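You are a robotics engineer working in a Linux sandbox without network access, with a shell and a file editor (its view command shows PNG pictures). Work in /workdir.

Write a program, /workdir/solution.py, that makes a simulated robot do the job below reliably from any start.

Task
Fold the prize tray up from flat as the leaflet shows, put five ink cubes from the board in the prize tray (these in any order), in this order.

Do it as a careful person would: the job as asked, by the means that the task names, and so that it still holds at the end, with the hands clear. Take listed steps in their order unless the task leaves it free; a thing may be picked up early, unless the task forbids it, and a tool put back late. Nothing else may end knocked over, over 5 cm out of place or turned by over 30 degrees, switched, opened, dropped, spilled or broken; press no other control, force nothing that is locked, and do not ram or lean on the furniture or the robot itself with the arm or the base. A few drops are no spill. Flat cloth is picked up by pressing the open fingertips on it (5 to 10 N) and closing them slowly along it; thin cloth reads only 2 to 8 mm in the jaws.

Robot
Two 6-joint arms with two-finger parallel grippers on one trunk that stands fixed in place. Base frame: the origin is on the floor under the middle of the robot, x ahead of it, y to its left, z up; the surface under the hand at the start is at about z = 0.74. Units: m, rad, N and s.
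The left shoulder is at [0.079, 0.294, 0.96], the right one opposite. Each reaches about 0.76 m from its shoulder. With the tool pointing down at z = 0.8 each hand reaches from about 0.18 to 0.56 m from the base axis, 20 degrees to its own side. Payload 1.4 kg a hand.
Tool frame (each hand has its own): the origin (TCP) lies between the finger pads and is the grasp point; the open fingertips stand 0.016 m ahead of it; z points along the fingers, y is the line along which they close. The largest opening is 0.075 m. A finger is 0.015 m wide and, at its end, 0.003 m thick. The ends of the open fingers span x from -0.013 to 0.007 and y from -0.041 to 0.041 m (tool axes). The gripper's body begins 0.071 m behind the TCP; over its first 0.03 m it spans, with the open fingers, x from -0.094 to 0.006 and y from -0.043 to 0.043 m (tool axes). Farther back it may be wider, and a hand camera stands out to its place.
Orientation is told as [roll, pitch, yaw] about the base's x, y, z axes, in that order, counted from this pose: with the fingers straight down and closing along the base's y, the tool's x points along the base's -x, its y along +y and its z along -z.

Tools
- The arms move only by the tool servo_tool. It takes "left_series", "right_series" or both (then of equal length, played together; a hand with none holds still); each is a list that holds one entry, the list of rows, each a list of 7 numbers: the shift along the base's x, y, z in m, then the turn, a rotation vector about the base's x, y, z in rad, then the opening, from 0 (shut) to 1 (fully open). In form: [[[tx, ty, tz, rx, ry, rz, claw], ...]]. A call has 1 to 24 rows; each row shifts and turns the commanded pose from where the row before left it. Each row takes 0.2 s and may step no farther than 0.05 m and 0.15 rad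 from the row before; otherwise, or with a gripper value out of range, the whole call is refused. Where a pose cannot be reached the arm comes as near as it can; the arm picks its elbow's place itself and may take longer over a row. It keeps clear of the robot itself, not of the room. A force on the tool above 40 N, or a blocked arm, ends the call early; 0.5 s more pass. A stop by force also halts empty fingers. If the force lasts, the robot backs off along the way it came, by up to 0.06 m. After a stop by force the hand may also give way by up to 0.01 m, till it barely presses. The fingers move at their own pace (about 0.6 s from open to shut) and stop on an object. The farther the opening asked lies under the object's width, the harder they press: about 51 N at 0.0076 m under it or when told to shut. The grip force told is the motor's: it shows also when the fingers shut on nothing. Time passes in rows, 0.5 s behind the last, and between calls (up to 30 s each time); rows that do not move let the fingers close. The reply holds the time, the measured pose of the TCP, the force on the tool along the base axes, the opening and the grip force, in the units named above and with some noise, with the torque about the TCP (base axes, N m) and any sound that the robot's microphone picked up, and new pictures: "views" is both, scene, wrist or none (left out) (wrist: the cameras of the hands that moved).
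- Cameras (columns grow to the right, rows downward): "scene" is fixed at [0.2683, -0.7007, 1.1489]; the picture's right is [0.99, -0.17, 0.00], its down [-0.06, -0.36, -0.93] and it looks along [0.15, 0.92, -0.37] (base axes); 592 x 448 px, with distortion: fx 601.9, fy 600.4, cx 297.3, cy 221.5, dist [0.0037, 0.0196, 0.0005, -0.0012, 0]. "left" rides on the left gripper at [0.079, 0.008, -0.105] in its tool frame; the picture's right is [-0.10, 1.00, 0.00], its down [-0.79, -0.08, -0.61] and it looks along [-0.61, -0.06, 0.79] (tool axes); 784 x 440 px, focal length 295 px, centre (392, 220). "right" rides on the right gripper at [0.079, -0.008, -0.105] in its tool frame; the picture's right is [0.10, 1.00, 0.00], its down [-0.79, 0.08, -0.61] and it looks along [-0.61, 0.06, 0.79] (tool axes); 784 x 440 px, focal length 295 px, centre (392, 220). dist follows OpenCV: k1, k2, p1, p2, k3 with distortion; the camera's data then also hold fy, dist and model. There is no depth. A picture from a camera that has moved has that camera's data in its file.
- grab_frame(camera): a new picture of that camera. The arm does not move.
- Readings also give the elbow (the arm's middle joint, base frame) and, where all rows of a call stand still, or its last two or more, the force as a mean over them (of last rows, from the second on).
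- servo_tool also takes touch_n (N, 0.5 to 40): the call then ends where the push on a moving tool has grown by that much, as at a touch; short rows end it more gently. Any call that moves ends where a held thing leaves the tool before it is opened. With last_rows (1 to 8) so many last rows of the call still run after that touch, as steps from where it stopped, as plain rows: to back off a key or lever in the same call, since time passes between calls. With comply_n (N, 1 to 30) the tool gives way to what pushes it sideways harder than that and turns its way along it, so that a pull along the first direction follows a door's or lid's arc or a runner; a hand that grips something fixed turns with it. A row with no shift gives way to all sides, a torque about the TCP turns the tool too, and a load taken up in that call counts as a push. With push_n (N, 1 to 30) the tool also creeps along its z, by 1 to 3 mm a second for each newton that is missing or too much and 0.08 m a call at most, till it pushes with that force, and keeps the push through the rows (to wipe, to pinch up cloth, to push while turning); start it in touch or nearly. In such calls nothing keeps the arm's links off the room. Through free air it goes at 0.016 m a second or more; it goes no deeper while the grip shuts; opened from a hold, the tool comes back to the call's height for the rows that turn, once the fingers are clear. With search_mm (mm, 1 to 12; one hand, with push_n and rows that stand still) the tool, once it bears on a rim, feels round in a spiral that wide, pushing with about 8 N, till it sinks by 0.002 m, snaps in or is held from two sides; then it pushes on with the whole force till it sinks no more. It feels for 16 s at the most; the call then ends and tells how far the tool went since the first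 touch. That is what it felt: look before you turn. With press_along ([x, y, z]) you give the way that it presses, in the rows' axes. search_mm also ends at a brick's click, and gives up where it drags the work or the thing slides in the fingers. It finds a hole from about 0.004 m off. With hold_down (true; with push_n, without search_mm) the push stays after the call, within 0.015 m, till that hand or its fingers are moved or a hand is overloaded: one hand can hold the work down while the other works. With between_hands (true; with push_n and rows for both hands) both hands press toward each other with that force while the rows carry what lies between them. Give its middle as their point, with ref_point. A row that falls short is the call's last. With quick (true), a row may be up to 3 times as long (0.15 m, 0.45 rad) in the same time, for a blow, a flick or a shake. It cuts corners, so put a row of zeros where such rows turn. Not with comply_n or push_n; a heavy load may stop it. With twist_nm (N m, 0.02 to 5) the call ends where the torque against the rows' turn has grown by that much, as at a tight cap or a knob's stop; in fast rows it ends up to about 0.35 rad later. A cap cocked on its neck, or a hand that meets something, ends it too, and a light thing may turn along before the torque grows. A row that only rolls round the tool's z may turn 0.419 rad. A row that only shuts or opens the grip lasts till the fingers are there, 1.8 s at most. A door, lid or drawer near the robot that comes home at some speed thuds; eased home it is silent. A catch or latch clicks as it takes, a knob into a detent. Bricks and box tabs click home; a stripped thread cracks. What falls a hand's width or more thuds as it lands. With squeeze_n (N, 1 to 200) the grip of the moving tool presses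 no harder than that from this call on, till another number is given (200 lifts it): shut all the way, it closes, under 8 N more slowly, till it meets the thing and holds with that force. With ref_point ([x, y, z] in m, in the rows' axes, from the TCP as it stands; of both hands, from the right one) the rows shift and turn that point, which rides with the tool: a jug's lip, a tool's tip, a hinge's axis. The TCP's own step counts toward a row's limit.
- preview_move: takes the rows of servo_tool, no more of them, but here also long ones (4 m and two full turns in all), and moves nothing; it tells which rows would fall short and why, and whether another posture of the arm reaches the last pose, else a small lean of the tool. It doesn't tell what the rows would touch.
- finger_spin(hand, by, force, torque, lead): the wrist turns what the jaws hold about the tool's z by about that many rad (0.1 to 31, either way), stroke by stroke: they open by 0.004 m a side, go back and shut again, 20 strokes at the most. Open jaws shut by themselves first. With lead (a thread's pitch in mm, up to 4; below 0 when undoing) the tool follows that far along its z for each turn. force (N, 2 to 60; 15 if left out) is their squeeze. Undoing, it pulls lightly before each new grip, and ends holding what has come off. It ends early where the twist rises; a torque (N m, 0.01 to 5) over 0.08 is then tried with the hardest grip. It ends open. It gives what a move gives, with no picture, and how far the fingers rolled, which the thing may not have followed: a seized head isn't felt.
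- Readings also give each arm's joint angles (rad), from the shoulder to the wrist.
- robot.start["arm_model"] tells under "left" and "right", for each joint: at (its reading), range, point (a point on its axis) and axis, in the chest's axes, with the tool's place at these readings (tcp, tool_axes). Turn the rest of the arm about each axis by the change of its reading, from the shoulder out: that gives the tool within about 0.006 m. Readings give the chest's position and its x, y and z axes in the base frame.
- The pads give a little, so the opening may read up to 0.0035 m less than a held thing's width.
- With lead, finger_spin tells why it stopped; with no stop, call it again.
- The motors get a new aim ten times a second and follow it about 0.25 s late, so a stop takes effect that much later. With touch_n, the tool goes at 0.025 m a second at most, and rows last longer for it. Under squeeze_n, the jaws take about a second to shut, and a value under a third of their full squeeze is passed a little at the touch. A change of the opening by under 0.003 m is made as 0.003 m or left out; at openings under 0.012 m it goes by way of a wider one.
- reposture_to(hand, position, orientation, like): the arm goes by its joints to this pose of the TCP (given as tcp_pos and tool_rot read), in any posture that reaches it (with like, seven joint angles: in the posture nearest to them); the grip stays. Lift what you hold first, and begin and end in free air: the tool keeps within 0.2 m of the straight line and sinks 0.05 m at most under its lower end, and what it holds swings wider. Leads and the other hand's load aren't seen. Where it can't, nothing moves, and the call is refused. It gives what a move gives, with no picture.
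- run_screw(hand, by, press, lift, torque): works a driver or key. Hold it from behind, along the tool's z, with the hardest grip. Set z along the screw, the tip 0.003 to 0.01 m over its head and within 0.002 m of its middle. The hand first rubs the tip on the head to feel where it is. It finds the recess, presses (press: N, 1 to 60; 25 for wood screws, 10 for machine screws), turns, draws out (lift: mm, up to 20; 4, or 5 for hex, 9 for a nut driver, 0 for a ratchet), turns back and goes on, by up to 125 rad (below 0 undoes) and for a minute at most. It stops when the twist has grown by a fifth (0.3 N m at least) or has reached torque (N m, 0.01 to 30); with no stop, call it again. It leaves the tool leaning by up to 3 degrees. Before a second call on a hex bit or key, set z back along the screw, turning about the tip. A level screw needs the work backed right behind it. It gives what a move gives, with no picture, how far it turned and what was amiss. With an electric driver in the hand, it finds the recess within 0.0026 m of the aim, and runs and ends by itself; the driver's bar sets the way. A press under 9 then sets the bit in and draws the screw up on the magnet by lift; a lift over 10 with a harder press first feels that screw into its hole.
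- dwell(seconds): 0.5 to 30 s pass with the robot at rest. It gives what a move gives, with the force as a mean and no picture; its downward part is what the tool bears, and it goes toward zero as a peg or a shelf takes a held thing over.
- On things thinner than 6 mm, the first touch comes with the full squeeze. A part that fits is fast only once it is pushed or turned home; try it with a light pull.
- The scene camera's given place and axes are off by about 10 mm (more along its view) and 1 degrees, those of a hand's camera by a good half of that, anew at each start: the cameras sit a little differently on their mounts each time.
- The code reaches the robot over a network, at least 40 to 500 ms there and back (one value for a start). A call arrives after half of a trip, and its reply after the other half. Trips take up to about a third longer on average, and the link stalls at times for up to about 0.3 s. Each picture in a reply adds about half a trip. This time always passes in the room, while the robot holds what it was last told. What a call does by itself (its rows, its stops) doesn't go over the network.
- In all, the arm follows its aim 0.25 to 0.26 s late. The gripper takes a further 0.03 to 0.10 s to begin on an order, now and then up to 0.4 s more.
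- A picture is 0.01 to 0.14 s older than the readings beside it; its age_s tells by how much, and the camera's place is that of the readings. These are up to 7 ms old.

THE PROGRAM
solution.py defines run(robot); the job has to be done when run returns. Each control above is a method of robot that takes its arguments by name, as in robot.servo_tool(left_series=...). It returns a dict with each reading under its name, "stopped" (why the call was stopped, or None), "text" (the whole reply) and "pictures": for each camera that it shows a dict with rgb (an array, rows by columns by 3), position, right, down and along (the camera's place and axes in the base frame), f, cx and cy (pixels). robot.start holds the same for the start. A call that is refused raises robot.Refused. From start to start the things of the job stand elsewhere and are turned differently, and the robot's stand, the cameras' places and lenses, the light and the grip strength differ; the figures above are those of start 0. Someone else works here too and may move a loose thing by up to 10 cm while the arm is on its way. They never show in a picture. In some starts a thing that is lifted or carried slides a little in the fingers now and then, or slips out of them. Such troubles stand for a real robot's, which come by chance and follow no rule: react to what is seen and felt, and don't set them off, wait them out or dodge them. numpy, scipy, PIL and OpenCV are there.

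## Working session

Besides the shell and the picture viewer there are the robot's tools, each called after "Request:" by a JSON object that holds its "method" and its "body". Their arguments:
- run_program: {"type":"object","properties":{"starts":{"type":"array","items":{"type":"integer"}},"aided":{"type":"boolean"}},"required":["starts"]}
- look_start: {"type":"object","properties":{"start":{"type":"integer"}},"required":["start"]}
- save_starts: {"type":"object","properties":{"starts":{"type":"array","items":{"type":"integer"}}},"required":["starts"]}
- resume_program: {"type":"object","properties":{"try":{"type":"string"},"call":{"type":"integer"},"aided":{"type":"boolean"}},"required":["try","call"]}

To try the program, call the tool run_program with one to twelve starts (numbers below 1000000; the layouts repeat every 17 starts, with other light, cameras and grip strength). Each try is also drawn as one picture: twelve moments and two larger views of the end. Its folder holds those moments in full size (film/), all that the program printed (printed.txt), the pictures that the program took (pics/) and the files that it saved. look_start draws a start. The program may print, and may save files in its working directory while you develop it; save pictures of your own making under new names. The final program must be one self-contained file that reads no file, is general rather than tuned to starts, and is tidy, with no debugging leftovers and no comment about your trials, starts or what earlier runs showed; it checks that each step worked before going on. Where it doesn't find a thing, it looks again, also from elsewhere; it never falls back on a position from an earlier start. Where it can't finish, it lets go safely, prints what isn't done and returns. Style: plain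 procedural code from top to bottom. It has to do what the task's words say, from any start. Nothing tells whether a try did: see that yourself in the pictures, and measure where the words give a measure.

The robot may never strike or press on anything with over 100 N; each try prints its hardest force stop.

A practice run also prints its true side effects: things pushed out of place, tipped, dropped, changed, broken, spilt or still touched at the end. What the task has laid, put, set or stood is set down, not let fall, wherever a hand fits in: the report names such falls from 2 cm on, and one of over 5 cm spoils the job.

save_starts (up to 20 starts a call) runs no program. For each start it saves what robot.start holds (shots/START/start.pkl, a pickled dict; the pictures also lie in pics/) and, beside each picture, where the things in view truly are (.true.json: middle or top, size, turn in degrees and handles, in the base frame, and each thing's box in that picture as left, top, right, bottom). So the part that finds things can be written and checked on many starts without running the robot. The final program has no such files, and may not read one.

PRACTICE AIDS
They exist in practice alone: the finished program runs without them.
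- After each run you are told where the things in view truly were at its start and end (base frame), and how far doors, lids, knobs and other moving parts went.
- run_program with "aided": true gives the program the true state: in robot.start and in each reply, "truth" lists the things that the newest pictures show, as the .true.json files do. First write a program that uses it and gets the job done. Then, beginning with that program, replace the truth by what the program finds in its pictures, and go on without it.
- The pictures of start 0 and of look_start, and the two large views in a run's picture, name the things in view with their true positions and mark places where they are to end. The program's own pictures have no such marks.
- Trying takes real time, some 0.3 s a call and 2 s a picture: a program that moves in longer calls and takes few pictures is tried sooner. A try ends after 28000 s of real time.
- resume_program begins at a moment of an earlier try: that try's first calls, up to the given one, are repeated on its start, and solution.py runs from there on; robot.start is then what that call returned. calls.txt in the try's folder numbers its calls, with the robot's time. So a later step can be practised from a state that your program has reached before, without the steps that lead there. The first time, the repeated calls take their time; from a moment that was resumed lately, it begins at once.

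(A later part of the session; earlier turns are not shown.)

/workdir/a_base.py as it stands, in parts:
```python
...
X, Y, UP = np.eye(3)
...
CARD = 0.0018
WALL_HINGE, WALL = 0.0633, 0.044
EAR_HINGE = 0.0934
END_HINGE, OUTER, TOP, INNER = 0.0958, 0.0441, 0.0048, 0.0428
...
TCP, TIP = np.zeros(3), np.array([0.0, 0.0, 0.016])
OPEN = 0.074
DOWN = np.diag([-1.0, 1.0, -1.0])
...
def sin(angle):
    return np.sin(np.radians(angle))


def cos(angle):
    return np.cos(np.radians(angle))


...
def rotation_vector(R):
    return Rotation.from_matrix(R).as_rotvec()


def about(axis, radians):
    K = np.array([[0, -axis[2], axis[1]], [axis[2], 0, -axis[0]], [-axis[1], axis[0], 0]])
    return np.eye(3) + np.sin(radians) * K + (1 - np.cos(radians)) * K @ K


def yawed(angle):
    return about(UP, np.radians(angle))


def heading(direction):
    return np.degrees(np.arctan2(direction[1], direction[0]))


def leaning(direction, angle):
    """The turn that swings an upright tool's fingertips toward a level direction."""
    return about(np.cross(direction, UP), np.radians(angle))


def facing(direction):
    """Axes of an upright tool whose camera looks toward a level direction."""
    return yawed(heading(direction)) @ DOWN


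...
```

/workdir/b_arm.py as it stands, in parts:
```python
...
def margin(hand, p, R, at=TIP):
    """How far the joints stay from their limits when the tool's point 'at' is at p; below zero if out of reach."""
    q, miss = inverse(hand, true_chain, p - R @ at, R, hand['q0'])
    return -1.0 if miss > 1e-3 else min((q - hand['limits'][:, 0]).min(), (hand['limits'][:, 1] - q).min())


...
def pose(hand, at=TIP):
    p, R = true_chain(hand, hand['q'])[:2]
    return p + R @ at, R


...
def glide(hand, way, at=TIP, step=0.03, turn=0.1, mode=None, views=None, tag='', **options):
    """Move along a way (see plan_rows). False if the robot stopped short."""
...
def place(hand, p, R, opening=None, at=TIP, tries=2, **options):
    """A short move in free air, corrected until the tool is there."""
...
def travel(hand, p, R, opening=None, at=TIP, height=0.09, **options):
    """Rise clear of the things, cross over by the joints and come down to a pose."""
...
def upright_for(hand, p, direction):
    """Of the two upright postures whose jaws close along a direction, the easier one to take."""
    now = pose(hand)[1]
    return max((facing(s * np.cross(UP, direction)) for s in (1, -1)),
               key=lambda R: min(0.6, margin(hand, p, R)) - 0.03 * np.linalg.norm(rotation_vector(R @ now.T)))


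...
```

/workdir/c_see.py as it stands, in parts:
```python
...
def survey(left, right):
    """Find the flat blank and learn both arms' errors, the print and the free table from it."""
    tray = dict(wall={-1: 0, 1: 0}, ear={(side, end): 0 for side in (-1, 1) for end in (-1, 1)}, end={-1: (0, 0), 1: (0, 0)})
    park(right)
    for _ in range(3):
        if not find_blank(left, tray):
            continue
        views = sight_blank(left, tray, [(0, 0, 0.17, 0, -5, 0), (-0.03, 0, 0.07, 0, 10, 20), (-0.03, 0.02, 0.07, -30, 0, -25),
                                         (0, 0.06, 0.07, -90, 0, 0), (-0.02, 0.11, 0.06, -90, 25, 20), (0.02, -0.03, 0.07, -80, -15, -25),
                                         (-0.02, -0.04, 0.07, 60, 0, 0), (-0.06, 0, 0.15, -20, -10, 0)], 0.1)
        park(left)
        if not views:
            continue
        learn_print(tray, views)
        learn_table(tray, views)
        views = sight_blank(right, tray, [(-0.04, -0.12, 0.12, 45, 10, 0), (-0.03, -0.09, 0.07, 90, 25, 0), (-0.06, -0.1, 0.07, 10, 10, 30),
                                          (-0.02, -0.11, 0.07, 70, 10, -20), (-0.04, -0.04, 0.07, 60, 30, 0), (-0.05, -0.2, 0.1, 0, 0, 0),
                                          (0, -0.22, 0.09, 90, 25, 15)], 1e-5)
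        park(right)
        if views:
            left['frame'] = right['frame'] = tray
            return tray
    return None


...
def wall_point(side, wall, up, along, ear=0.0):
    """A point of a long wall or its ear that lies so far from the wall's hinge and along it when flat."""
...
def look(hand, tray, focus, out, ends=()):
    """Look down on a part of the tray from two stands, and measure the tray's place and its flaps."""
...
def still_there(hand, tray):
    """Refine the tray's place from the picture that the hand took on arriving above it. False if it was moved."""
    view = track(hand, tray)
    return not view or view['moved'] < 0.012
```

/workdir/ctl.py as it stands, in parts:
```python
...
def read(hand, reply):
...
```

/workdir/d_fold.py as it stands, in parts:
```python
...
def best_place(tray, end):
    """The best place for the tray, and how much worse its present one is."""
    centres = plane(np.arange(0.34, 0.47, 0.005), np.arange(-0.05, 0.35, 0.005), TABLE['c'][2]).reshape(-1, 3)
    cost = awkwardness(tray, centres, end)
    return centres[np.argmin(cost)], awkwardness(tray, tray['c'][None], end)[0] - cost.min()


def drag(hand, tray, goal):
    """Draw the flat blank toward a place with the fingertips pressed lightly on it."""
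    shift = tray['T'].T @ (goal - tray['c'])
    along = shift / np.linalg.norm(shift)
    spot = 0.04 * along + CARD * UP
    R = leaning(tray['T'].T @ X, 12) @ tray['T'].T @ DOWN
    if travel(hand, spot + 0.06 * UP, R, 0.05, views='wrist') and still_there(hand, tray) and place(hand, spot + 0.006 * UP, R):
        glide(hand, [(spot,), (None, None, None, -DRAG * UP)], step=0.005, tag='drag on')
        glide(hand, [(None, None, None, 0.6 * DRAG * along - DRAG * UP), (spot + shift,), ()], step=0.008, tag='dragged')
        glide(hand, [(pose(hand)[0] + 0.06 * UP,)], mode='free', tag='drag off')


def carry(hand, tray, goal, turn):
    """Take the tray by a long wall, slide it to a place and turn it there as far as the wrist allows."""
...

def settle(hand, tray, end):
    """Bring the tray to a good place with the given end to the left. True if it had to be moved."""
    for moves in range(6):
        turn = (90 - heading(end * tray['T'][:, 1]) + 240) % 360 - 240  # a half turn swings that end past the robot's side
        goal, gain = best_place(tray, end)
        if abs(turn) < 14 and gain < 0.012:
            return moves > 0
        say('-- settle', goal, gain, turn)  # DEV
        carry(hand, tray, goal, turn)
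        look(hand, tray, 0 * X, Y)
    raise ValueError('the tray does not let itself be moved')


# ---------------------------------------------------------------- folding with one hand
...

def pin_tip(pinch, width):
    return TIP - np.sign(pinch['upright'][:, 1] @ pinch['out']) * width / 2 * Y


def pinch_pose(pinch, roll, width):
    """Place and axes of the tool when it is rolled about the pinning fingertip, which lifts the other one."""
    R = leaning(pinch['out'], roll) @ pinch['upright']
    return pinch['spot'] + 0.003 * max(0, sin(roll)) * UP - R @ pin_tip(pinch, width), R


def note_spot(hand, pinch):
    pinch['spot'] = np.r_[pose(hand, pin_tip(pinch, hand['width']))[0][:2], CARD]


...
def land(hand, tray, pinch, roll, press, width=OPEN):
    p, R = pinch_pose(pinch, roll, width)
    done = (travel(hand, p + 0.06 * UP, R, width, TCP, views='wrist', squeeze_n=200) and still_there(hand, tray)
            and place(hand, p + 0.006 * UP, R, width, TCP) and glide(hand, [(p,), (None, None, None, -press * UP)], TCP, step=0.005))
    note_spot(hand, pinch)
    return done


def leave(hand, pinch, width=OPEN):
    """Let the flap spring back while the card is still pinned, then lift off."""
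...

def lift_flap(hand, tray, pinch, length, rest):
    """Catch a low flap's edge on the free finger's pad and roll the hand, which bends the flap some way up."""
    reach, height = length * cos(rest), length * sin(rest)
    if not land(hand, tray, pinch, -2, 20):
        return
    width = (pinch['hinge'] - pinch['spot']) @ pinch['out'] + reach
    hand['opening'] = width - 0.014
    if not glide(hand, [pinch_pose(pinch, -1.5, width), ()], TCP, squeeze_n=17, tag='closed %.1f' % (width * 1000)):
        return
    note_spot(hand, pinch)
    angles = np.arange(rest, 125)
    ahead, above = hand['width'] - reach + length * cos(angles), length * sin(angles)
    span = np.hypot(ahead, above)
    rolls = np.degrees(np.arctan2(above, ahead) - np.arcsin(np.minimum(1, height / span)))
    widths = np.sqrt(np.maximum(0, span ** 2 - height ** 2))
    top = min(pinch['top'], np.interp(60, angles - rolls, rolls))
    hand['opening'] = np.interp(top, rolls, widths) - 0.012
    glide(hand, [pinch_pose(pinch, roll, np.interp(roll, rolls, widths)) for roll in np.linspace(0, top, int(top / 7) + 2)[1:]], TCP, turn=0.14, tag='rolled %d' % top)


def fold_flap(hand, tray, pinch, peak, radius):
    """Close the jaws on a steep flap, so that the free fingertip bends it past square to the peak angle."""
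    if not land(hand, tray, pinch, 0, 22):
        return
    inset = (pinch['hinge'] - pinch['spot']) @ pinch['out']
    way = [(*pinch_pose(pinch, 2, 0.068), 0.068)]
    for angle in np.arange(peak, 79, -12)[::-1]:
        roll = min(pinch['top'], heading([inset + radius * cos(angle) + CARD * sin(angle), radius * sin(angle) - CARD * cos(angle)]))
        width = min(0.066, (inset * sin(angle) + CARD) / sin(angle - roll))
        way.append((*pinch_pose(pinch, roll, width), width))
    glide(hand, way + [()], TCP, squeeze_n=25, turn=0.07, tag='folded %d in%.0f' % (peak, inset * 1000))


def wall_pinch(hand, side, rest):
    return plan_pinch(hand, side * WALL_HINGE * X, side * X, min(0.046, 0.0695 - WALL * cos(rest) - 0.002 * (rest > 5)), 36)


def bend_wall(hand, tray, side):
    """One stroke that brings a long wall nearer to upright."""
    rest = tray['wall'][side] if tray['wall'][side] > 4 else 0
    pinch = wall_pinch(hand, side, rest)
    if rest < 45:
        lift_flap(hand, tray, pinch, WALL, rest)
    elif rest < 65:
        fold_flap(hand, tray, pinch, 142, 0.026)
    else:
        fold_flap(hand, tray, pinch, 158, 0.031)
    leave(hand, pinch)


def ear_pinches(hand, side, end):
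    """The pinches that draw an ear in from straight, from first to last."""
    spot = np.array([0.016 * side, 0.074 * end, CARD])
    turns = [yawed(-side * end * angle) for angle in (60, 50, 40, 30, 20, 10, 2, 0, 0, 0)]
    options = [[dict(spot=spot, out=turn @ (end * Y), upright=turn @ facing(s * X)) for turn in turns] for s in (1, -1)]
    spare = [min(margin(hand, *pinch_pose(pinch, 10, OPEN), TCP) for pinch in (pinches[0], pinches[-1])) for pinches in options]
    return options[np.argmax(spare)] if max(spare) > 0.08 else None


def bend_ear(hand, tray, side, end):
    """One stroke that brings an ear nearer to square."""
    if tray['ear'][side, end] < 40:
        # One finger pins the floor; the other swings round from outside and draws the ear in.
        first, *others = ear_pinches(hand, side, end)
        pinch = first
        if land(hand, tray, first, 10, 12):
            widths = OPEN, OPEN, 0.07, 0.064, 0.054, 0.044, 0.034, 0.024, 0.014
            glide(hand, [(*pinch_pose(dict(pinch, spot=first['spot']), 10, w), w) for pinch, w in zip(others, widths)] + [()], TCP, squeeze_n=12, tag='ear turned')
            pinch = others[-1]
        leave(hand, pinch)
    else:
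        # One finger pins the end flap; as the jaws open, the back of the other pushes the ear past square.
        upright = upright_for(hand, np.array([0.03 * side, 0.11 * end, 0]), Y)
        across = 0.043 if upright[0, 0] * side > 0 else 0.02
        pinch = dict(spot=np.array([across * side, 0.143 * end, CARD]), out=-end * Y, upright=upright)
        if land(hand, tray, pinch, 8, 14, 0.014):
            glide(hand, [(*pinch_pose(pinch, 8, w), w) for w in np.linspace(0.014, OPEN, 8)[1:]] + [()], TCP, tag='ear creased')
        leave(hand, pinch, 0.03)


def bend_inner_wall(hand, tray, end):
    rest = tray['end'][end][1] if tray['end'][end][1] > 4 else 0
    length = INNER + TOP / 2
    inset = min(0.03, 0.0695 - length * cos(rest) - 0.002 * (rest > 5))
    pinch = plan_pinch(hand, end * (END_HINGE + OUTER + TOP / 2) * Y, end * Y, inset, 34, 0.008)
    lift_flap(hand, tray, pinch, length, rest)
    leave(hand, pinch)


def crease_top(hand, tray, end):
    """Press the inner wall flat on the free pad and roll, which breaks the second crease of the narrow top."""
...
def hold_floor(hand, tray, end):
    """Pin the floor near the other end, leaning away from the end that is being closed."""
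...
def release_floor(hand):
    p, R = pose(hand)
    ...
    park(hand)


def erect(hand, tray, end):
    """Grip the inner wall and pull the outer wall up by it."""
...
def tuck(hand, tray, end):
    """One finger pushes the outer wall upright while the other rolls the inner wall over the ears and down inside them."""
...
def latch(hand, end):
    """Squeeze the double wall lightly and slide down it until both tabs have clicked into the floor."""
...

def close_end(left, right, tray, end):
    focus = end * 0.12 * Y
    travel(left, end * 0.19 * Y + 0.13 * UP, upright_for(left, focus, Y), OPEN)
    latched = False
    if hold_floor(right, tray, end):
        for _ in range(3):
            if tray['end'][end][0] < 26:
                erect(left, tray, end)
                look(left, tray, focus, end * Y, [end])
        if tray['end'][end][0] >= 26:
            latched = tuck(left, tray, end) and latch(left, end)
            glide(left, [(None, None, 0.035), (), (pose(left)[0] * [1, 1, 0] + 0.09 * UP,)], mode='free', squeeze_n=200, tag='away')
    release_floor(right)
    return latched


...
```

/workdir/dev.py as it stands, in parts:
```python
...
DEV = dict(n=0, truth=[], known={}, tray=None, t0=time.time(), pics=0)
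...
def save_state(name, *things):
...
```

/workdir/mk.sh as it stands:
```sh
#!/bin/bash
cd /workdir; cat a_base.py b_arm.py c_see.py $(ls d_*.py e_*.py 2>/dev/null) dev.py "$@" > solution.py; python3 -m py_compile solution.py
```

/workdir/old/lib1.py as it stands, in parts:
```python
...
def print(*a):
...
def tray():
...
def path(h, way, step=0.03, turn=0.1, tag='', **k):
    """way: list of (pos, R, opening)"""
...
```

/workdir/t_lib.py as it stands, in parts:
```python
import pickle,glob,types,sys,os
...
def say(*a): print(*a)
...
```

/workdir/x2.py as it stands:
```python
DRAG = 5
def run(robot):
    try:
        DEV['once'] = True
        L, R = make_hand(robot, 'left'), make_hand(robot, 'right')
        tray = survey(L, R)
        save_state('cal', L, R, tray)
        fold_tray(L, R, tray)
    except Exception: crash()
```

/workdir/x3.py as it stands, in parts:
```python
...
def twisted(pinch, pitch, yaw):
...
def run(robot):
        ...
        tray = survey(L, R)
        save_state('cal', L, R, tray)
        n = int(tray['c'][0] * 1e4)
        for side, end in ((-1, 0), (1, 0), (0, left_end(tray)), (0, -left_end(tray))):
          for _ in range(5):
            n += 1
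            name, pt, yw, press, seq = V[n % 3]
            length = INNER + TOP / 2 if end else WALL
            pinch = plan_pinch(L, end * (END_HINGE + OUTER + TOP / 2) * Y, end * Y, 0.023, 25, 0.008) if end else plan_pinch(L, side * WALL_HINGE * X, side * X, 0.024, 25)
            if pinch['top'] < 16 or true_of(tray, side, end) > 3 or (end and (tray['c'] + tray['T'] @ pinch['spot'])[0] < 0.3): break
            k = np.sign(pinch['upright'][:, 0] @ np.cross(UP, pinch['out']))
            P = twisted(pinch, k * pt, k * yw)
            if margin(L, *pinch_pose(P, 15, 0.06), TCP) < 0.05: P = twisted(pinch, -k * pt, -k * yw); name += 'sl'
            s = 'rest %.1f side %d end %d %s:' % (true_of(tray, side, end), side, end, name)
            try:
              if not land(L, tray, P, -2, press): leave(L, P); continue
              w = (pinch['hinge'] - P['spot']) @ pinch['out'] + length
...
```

```bash
cd /workdir && cat > t_c.py <<'E'
exec(open('t_lib.py').read())
k=pickle.load(open('runs/048_start14/k/0034.pkl','rb')); h=k['hand']; h['frame']=tray=k['frame']
print(tray['c'],heading(tray['T'][:,1]),tray['wall'],np.degrees(h['q']).round(),np.degrees(h['limits']).round().T)
for side in (-1,1):
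  for rest in (0,60):
    P=wall_pinch(h,side,rest); print(side,rest,P['top'],heading(tray['T']@-P['upright'][:,0]), [round(margin(h,*pinch_pose(P,r,0.07),TCP),2) for r in (-2,10,20,30)], margin(h,pinch_pose(P,-2,0.07)[0]+0.06*UP,pinch_pose(P,-2,0.07)[1],TCP))
E
python3 t_c.py
```

```text
[0.4490825  0.08557669 0.74      ] 99.43627234869979 {1: -0.0, -1: 0.1} [27. 55. 48. 78. 91. 37.] [[-148.  -88.   17.  -88.    2. -118.]
 [ 173.  118.  175.   88.  178.  118.]]
-1 0 24.0 -80.56372765130021 [np.float64(0.83), np.float64(0.55), np.float64(0.29), np.float64(-0.04)] 0.6511830496863585
-1 60 20.0 -80.56372765130021 [np.float64(0.79), np.float64(0.5), np.float64(0.21), -1.0] 0.6162947024971298
1 0 36.0 -80.56372765130021 [-1.0, np.float64(0.65), np.float64(0.93), np.float64(1.16)] -1.0
1 60 36.0 -80.56372765130021 [np.float64(0.32), np.float64(0.71), np.float64(0.98), np.float64(1.15)] 0.12116021210706363
```

```bash
cd /workdir && python3 - <<'E'
import re
s=open('d_fold.py').read()
def sub(name,new):
    global s
    m=re.search(r'^def %s\(.*?(?=^\n\n(def |# ---)|\Z)'%name,s,re.S|re.M)
    assert m,name
    s=s[:m.start()]+new.lstrip('\n')+s[m.end():]
sub('drag','''
def drag(hand, tray, goal):
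    """Draw the flat blank toward a place with the fingertips pressed lightly on it."""
    shift = tray['T'].T @ (goal - tray['c'])
    along = shift / np.linalg.norm(shift)
    spot = 0.04 * along + CARD * UP
    R = leaning(tray['T'].T @ X, 12) @ tray['T'].T @ DOWN
    if travel(hand, spot + 0.06 * UP, R, 0.05, views='wrist') and still_there(hand, tray) and place(hand, spot + 0.006 * UP, R):
        glide(hand, [(spot,), (None, None, None, -5 * UP), (None, None, None, 3 * along - 5 * UP), (spot + shift + 0.012 * along,), ()],
              step=0.008, tag='dragged')
        glide(hand, [(pose(hand)[0], None, None, 0 * UP), (pose(hand)[0] + 0.06 * UP,)], tag='drag off')
''')
sub('settle','''
def settle(hand, tray, end):
    """Bring the tray to a good place with the given end to the left. True if it had to be moved."""
    for moves in range(7):
        turn = (90 - heading(end * tray['T'][:, 1]) + 240) % 360 - 240  # a half turn swings that end past the robot's side
        goal, gain = best_place(tray, end)
        if abs(turn) < 15 and gain < (0.015 if moves in (1, 2) else 0.03):
            return moves > 0
        say('-- settle', goal, gain, turn)  # DEV
        carry(hand, tray, goal, turn)
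        look(hand, tray, 0 * X, Y)
    raise ValueError('the tray does not let itself be moved')
''')
sub('plan_pinch','''
def plan_pinch(hand, hinge, out, inset, most, aside=0.0, twist=(0, 0)):
    """The pinch, inset from a hinge, in the posture that can roll farthest; 'top' tells how far, up to 'most'.

    A twist (pitch, yaw) stands each finger on one corner and lets that corner of the free finger lead.
    """
    options = []
    for k, flip in ((1, 1), (-1, 1), (1, -1), (-1, -1)):
        along = k * np.cross(UP, out)
        turn = yawed(-k * flip * twist[1]) @ about(out, np.radians(k * flip * twist[0]))
        pinch = dict(spot=hinge - inset * out - aside * along + CARD * UP, out=yawed(-k * flip * twist[1]) @ out,
                     upright=turn @ facing(along), hinge=hinge, top=-1)
        p, R = pinch_pose(pinch, -4, OPEN)
        if margin(hand, p + 0.06 * UP, R, TCP) > 0.07:
            for roll in np.linspace(0, most, 10):
                if margin(hand, *pinch_pose(pinch, roll, 0.065), TCP) < 0.07:
                    break
                pinch['top'] = roll
        options.append((pinch['top'] + 3 * flip - 2 * np.linalg.norm(rotation_vector(pinch['upright'] @ pose(hand)[1].T)), pinch))
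    return max(options, key=lambda option: option[0])[1]
''')
sub('lift_flap','''
def lift_flap(hand, tray, hinge, out, length, rest, deepest, aside=0.0):
    """Catch a low flap's edge on the free finger's pad and roll the hand, which bends the flap some way up."""
    tray['tries'] += 1
    twist, press, steps = CATCHES[tray['tries'] % len(CATCHES)] if rest < 4 else ((0, 0), 16, [(-1.5, 15)])
    reach, height = (length, 0) if rest < 4 else (length * cos(rest), length * sin(rest))
    pinch = plan_pinch(hand, hinge, out, min(deepest, 0.0675 - reach), 36, aside, twist)
    if land(hand, tray, pinch, steps[0][0], press):
        width = (hinge - pinch['spot']) @ pinch['out'] + reach
        for roll, squeeze in steps:
            hand['opening'] = max(width - 0.014, reach - 0.004)
            if not glide(hand, [pinch_pose(pinch, roll, width), ()], TCP, squeeze_n=squeeze):
                break
            if roll == steps[0][0]:
                note_spot(hand, pinch)
            width = hand['width']
        else:
            DEV['lift'] = 'LIFT v%d rest %.1f %s x%.0f w%.1f g%.0f' % (tray['tries'] % len(CATCHES), rest, 'end' if aside else 'wall', (tray['T'] @ out)[0], width * 1000, hand['reply']['left_grip_force'])  # DEV
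            note_spot(hand, pinch)
            angles = np.arange(heading([reach, height]), 125)
            ahead, above = width - reach + length * cos(angles), length * sin(angles)
            span = np.hypot(ahead, above)
            rolls = np.degrees(np.arctan2(above, ahead) - np.arcsin(np.minimum(1, height / span)))
            widths = np.sqrt(np.maximum(0, span ** 2 - height ** 2))
            top = min(pinch['top'], np.interp(60, angles - rolls, rolls))
            hand['opening'] = np.interp(top, rolls, widths) - 0.012
            glide(hand, [pinch_pose(pinch, roll, np.interp(roll, rolls, widths)) for roll in np.linspace(0, top, int(top / 7) + 2)[1:]], TCP, turn=0.14, tag=DEV['lift'] + ' rolled %d' % top)
    leave(hand, pinch)
''')
s=s.replace('''def pin_tip(pinch, width):''','''# Ways to catch the edge of a flap that lies flat, tried in turn: twist, press, steps of (roll, squeeze).
CATCHES = [((12, 4), 19, [(-2, 13)]),
           ((12, 4), 20, [(-2, 14), (-5, 4), (-0.5, 4), (-0.5, 11)]),
           ((0, 0), 18, [(-2.5, 15)]),
           ((12, 2), 18, [(-3.5, 14), (-6, 4), (-2, 4), (-1.5, 9)])]


def pin_tip(pinch, width):''')
sub('fold_flap','''
def fold_wall(hand, tray, side, peak, radius):
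    """Close the jaws on a steep long wall, so that the free fingertip bends it past square to the peak angle."""
    pinch = wall_pinch(hand, side, tray['wall'][side])
    if land(hand, tray, pinch, 3, 20):
        inset = (pinch['hinge'] - pinch['spot']) @ pinch['out']
        way = [(*pinch_pose(pinch, 5, 0.068), 0.068)]
        for angle in np.arange(peak, 79, -12)[::-1]:
            roll = min(pinch['top'], heading([inset + radius * cos(angle) + CARD * sin(angle), radius * sin(angle) - CARD * cos(angle)]))
            width = min(0.066, (inset * sin(angle) + CARD) / sin(angle - roll))
            way.append((*pinch_pose(pinch, roll, width), width))
        glide(hand, way + [()], TCP, squeeze_n=25, turn=0.07, tag='folded %d in%.0f' % (peak, inset * 1000))
    leave(hand, pinch)
''')
sub('wall_pinch','''
def wall_pinch(hand, side, rest):
    return plan_pinch(hand, side * WALL_HINGE * X, side * X, min(0.046, 0.0675 - WALL * cos(rest)), 36)
''')
sub('bend_wall','''
def bend_wall(hand, tray, side):
    """One stroke that brings a long wall nearer to upright."""
    rest = tray['wall'][side]
    if rest < 45:
        lift_flap(hand, tray, side * WALL_HINGE * X, side * X, WALL, rest, 0.046)
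    elif rest < 65:
        fold_wall(hand, tray, side, 142, 0.026)
    else:
        fold_wall(hand, tray, side, 158, 0.031)
    look(hand, tray, side * WALL_HINGE * X, side * X)
''')
sub('ear_pinches','''
def ear_way(hand, tray, side, end, peak):
    """The way on which the shut fingertips sweep an ear round to the peak angle; None if it is out of reach."""
    wall, start = tray['wall'][side], tray['ear'][side, end] - 28
    angles = np.r_[np.linspace(start, peak, int((peak - start) / 14) + 2), peak]
    pushes = [-side * cos(angle) * X - end * sin(angle) * Y for angle in angles]
    points = [wall_point(side, wall, 0.013, end * (EAR_HINGE + 0.036), angle) - 0.006 * push for angle, push in zip(angles, pushes)]
    for lean, yaw in ((12, 0), (12, -20), (12, 20), (0, 0), (0, -25), (0, 25), (22, -20), (22, 20)):
        R = leaning(-end * Y, lean) @ yawed(yaw) @ facing(end * Y)
        if all(margin(hand, point + up * UP, R) > 0.08 for point, up in ((points[0], 0.07), (points[0], 0), (points[-1], 0.07))):
            return [(point, R, 0.0, 0.7 * push) for point, push in zip(points, pushes)]
    return None
''')
sub('bend_ear','''
def bend_ear(hand, tray, side, end, peak):
    way = ear_way(hand, tray, side, end, peak)
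    if not way:
        raise ValueError('an ear is out of reach')
    p, R = way[0][:2]
    if travel(hand, p + 0.05 * UP, R, 0.0, squeeze_n=200) and place(hand, p + 0.04 * UP, R) and glide(hand, [(p,), ()], step=0.012, touch_n=12, tag='ear down'):
        glide(hand, way[1:], step=0.012, tag='ear swept %d' % peak)
        glide(hand, [(way[-4][0] + 0.02 * UP, None, None, 0 * UP), (way[-5][0] + 0.06 * UP,)], step=0.015)
    else:
        glide(hand, [(pose(hand)[0] + 0.06 * UP,)], mode='free')
''')
sub('bend_inner_wall','''
def bend_inner_wall(hand, tray, end):
    lift_flap(hand, tray, end * (END_HINGE + OUTER + TOP / 2) * Y, end * Y, INNER + TOP / 2, tray['end'][end][1], 0.03, 0.008)
''')
i=s.index('def close_end(')
s=s[:i]+'''def close_end(hand, tray, end):
    """Raise the end wall, roll the inner wall over and latch it."""
    for _ in range(3):
        if tray['end'][end][0] < 26:
            erect(hand, tray, end)
            look(hand, tray, end * 0.12 * Y, end * Y, [end])
    if tray['end'][end][0] >= 26:
        if tuck(hand, tray, end):
            latch(hand, end)
        glide(hand, [(None, None, 0.035), (), (pose(hand)[0] * [1, 1, 0] + 0.09 * UP,)], mode='free', squeeze_n=200, tag='away')
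        look(hand, tray, end * 0.11 * Y, end * Y, [end])


# ---------------------------------------------------------------- the leaflet's steps

def left_end(tray):
    return 1 if tray['T'][1, 1] > 0 else -1


def raise_long_walls(hand, tray):
    end = left_end(tray)
    for extra in (0, 0, 0.015, 0.03, 0.04):
        ease = {side: min(wall_pinch(hand, side, rest)['top'] for rest in (0, 60)) - 0.1 * side * end for side in (-1, 1)}
        if max(ease.values()) > 27:
            break
        say('-- drag', ease, best_place(tray, end))  # DEV
        drag(hand, tray, best_place(tray, end)[0] - extra * X)
        look(hand, tray, 0 * X, Y)
    for side in sorted(ease, key=ease.get, reverse=True):
        folds = 0
        for _ in range(50):
            if tray['wall'][side] >= 80 or (folds >= 3 and tray['wall'][side] >= 74):
                break
            if tray['wall'][-side] > 60:
                settle(hand, tray, end)
            folds += tray['wall'][side] > 60
            bend_wall(hand, tray, side)
        if tray['wall'][side] < 70:
            raise ValueError('a long wall does not stay up')


def turn_in_ears(hand, tray, end):
    for side in (-1, 1):
        for peak in (148, 154, 160, 160):
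            if tray['ear'][side, end] < 74:
                bend_ear(hand, tray, side, end, peak)
                look(hand, tray, end * 0.11 * Y, end * Y, [end])


def curl_inner_wall(hand, tray, end):
    creases = 0
    for _ in range(40):
        outer, curl = tray['end'][end]
        if outer > 15 or curl > 86 or creases == 3:
            return
        if curl < 45:
            bend_inner_wall(hand, tray, end)
        else:
            crease_top(hand, tray, end)
            creases += 1
        look(hand, tray, end * 0.14 * Y, end * Y, [end])


def is_closed(tray, end):
    return tray['end'][end][0] > 80 and tray['end'][end][1] > 165


def fold_end(left, right, tray, end):
    """Turn the tray so that an end lies to the left, and close that end while the right hand holds the floor."""
    for _ in range(5):
        settle(left, tray, end)
        for side in (-1, 1):
            if tray['wall'][side] < 70 and not is_closed(tray, -end):
                bend_wall(left, tray, side)
        look(left, tray, end * 0.12 * Y, end * Y, [end])
        travel(left, end * 0.17 * Y + 0.12 * UP, upright_for(left, end * 0.12 * Y, Y), OPEN)
        if hold_floor(right, tray, end):
            save_state('held%d_%d' % (end, DEV['n']), left, right, tray)  # DEV
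            if tray['end'][end][0] < 15:
                turn_in_ears(left, tray, end)
            if min(tray['ear'][side, end] for side in (-1, 1)) > 66 or tray['end'][end][0] >= 15:
                save_state('ears%d_%d' % (end, DEV['n']), left, right, tray)  # DEV
                curl_inner_wall(left, tray, end)
                save_state('curl%d_%d' % (end, DEV['n']), left, right, tray)  # DEV
                close_end(left, tray, end)
        release_floor(right)
        if is_closed(tray, end):
            return
        if DEV.get('once'): raise ValueError('not latched')  # DEV
    raise ValueError('an end wall does not latch')


def fold_tray(left, right, tray):
    raise_long_walls(left, tray)
    save_state('walls', left, right, tray)  # DEV
    end = left_end(tray)
    fold_end(left, right, tray, end)
    save_state('end1', left, right, tray)  # DEV
    fold_end(left, right, tray, -end)
    save_state('end2', left, right, tray)  # DEV
'''
open('d_fold.py','w').write(s)
c=open('c_see.py').read()
c=c.replace("end={-1: (0, 0), 1: (0, 0)})","end={-1: (0, 0), 1: (0, 0)}, tries=0)")
open('c_see.py','w').write(c)
E
sed -i '/^DRAG/d' x2.py
cat > t_c.py <<'E'
exec(open('t_lib.py').read())
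exec(open('x3.py').read().split('SEAT')[0])
k=pickle.load(open('runs/048_start0/k/0027.pkl','rb')) if os.path.exists('runs/048_start0/k/0027.pkl') else pickle.load(open(sorted(glob.glob('runs/048_start0/k/*.pkl'))[20],'rb'))
h=k['hand']; h['frame']=tray=k['frame']
for side in (-1,1):
    P0=plan_pinch(h, side*WALL_HINGE*X, side*X,0.024,25); kk=np.sign(P0['upright'][:, 0] @ np.cross(UP, P0['out']))
    A=twisted(P0,kk*-12,kk*4); B=plan_pinch(h, side*WALL_HINGE*X, side*X,0.024,25,0,(12,4))
    print(np.abs(A['upright']-B['upright']).max(),A['out'],B['out'],B['top'])
for yc in (0.1,0.2,0.3):
  for xc in (0.35,0.42):
    tray.update(c=np.array([xc,yc,0.74]),T=np.eye(3),wall={-1:78,1:78})
    for side in (-1,1):
        w=ear_way(h,tray,side,1,150); print(xc,yc,side,w and (w[0][0].round(3),w[-1][0].round(3),np.degrees(rotation_vector(w[0][1]@DOWN.T)).round()))
E
python3 t_c.py; ./mk.sh x2.py
```

```text
0.0 [-0.99756405 -0.06975647  0.        ] [-0.99756405 -0.06975647  0.        ] 25.0
0.0 [ 0.99756405 -0.06975647  0.        ] [ 0.99756405 -0.06975647  0.        ] 25.0
0.35 0.1 -1 (array([-0.088,  0.122,  0.01 ]), array([-0.043,  0.065,  0.017]), array([-9.,  9., 90.]))
0.35 0.1 1 (array([0.088, 0.122, 0.01 ]), array([0.043, 0.065, 0.017]), array([-9.,  9., 90.]))
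0.42 0.1 -1 (array([-0.088,  0.122,  0.01 ]), array([-0.043,  0.065,  0.017]), array([-9.,  9., 90.]))
0.42 0.1 1 (array([0.088, 0.122, 0.01 ]), array([0.043, 0.065, 0.017]), array([-9.,  9., 90.]))
0.35 0.2 -1 (array([-0.088,  0.122,  0.01 ]), array([-0.043,  0.065,  0.017]), array([-9.,  9., 90.]))
0.35 0.2 1 (array([0.088, 0.122, 0.01 ]), array([0.043, 0.065, 0.017]), array([-9.,  9., 90.]))
0.42 0.2 -1 (array([-0.088,  0.122,  0.01 ]), array([-0.043,  0.065,  0.017]), array([-9.,  9., 90.]))
0.42 0.2 1 (array([0.088, 0.122, 0.01 ]), array([0.043, 0.065, 0.017]), array([-9.,  9., 90.]))
0.35 0.3 -1 (array([-0.088,  0.122,  0.01 ]), array([-0.043,  0.065,  0.017]), array([-9.,  9., 90.]))
0.35 0.3 1 (array([0.088, 0.122, 0.01 ]), array([0.043, 0.065, 0.017]), array([-9.,  9., 90.]))
0.42 0.3 -1 (array([-0.088,  0.122,  0.01 ]), array([-0.043,  0.065,  0.017]), array([-9.,  9., 90.]))
0.42 0.3 1 (array([0.088, 0.122, 0.01 ]), array([0.043, 0.065, 0.017]), array([-9.,  9., 90.]))
```

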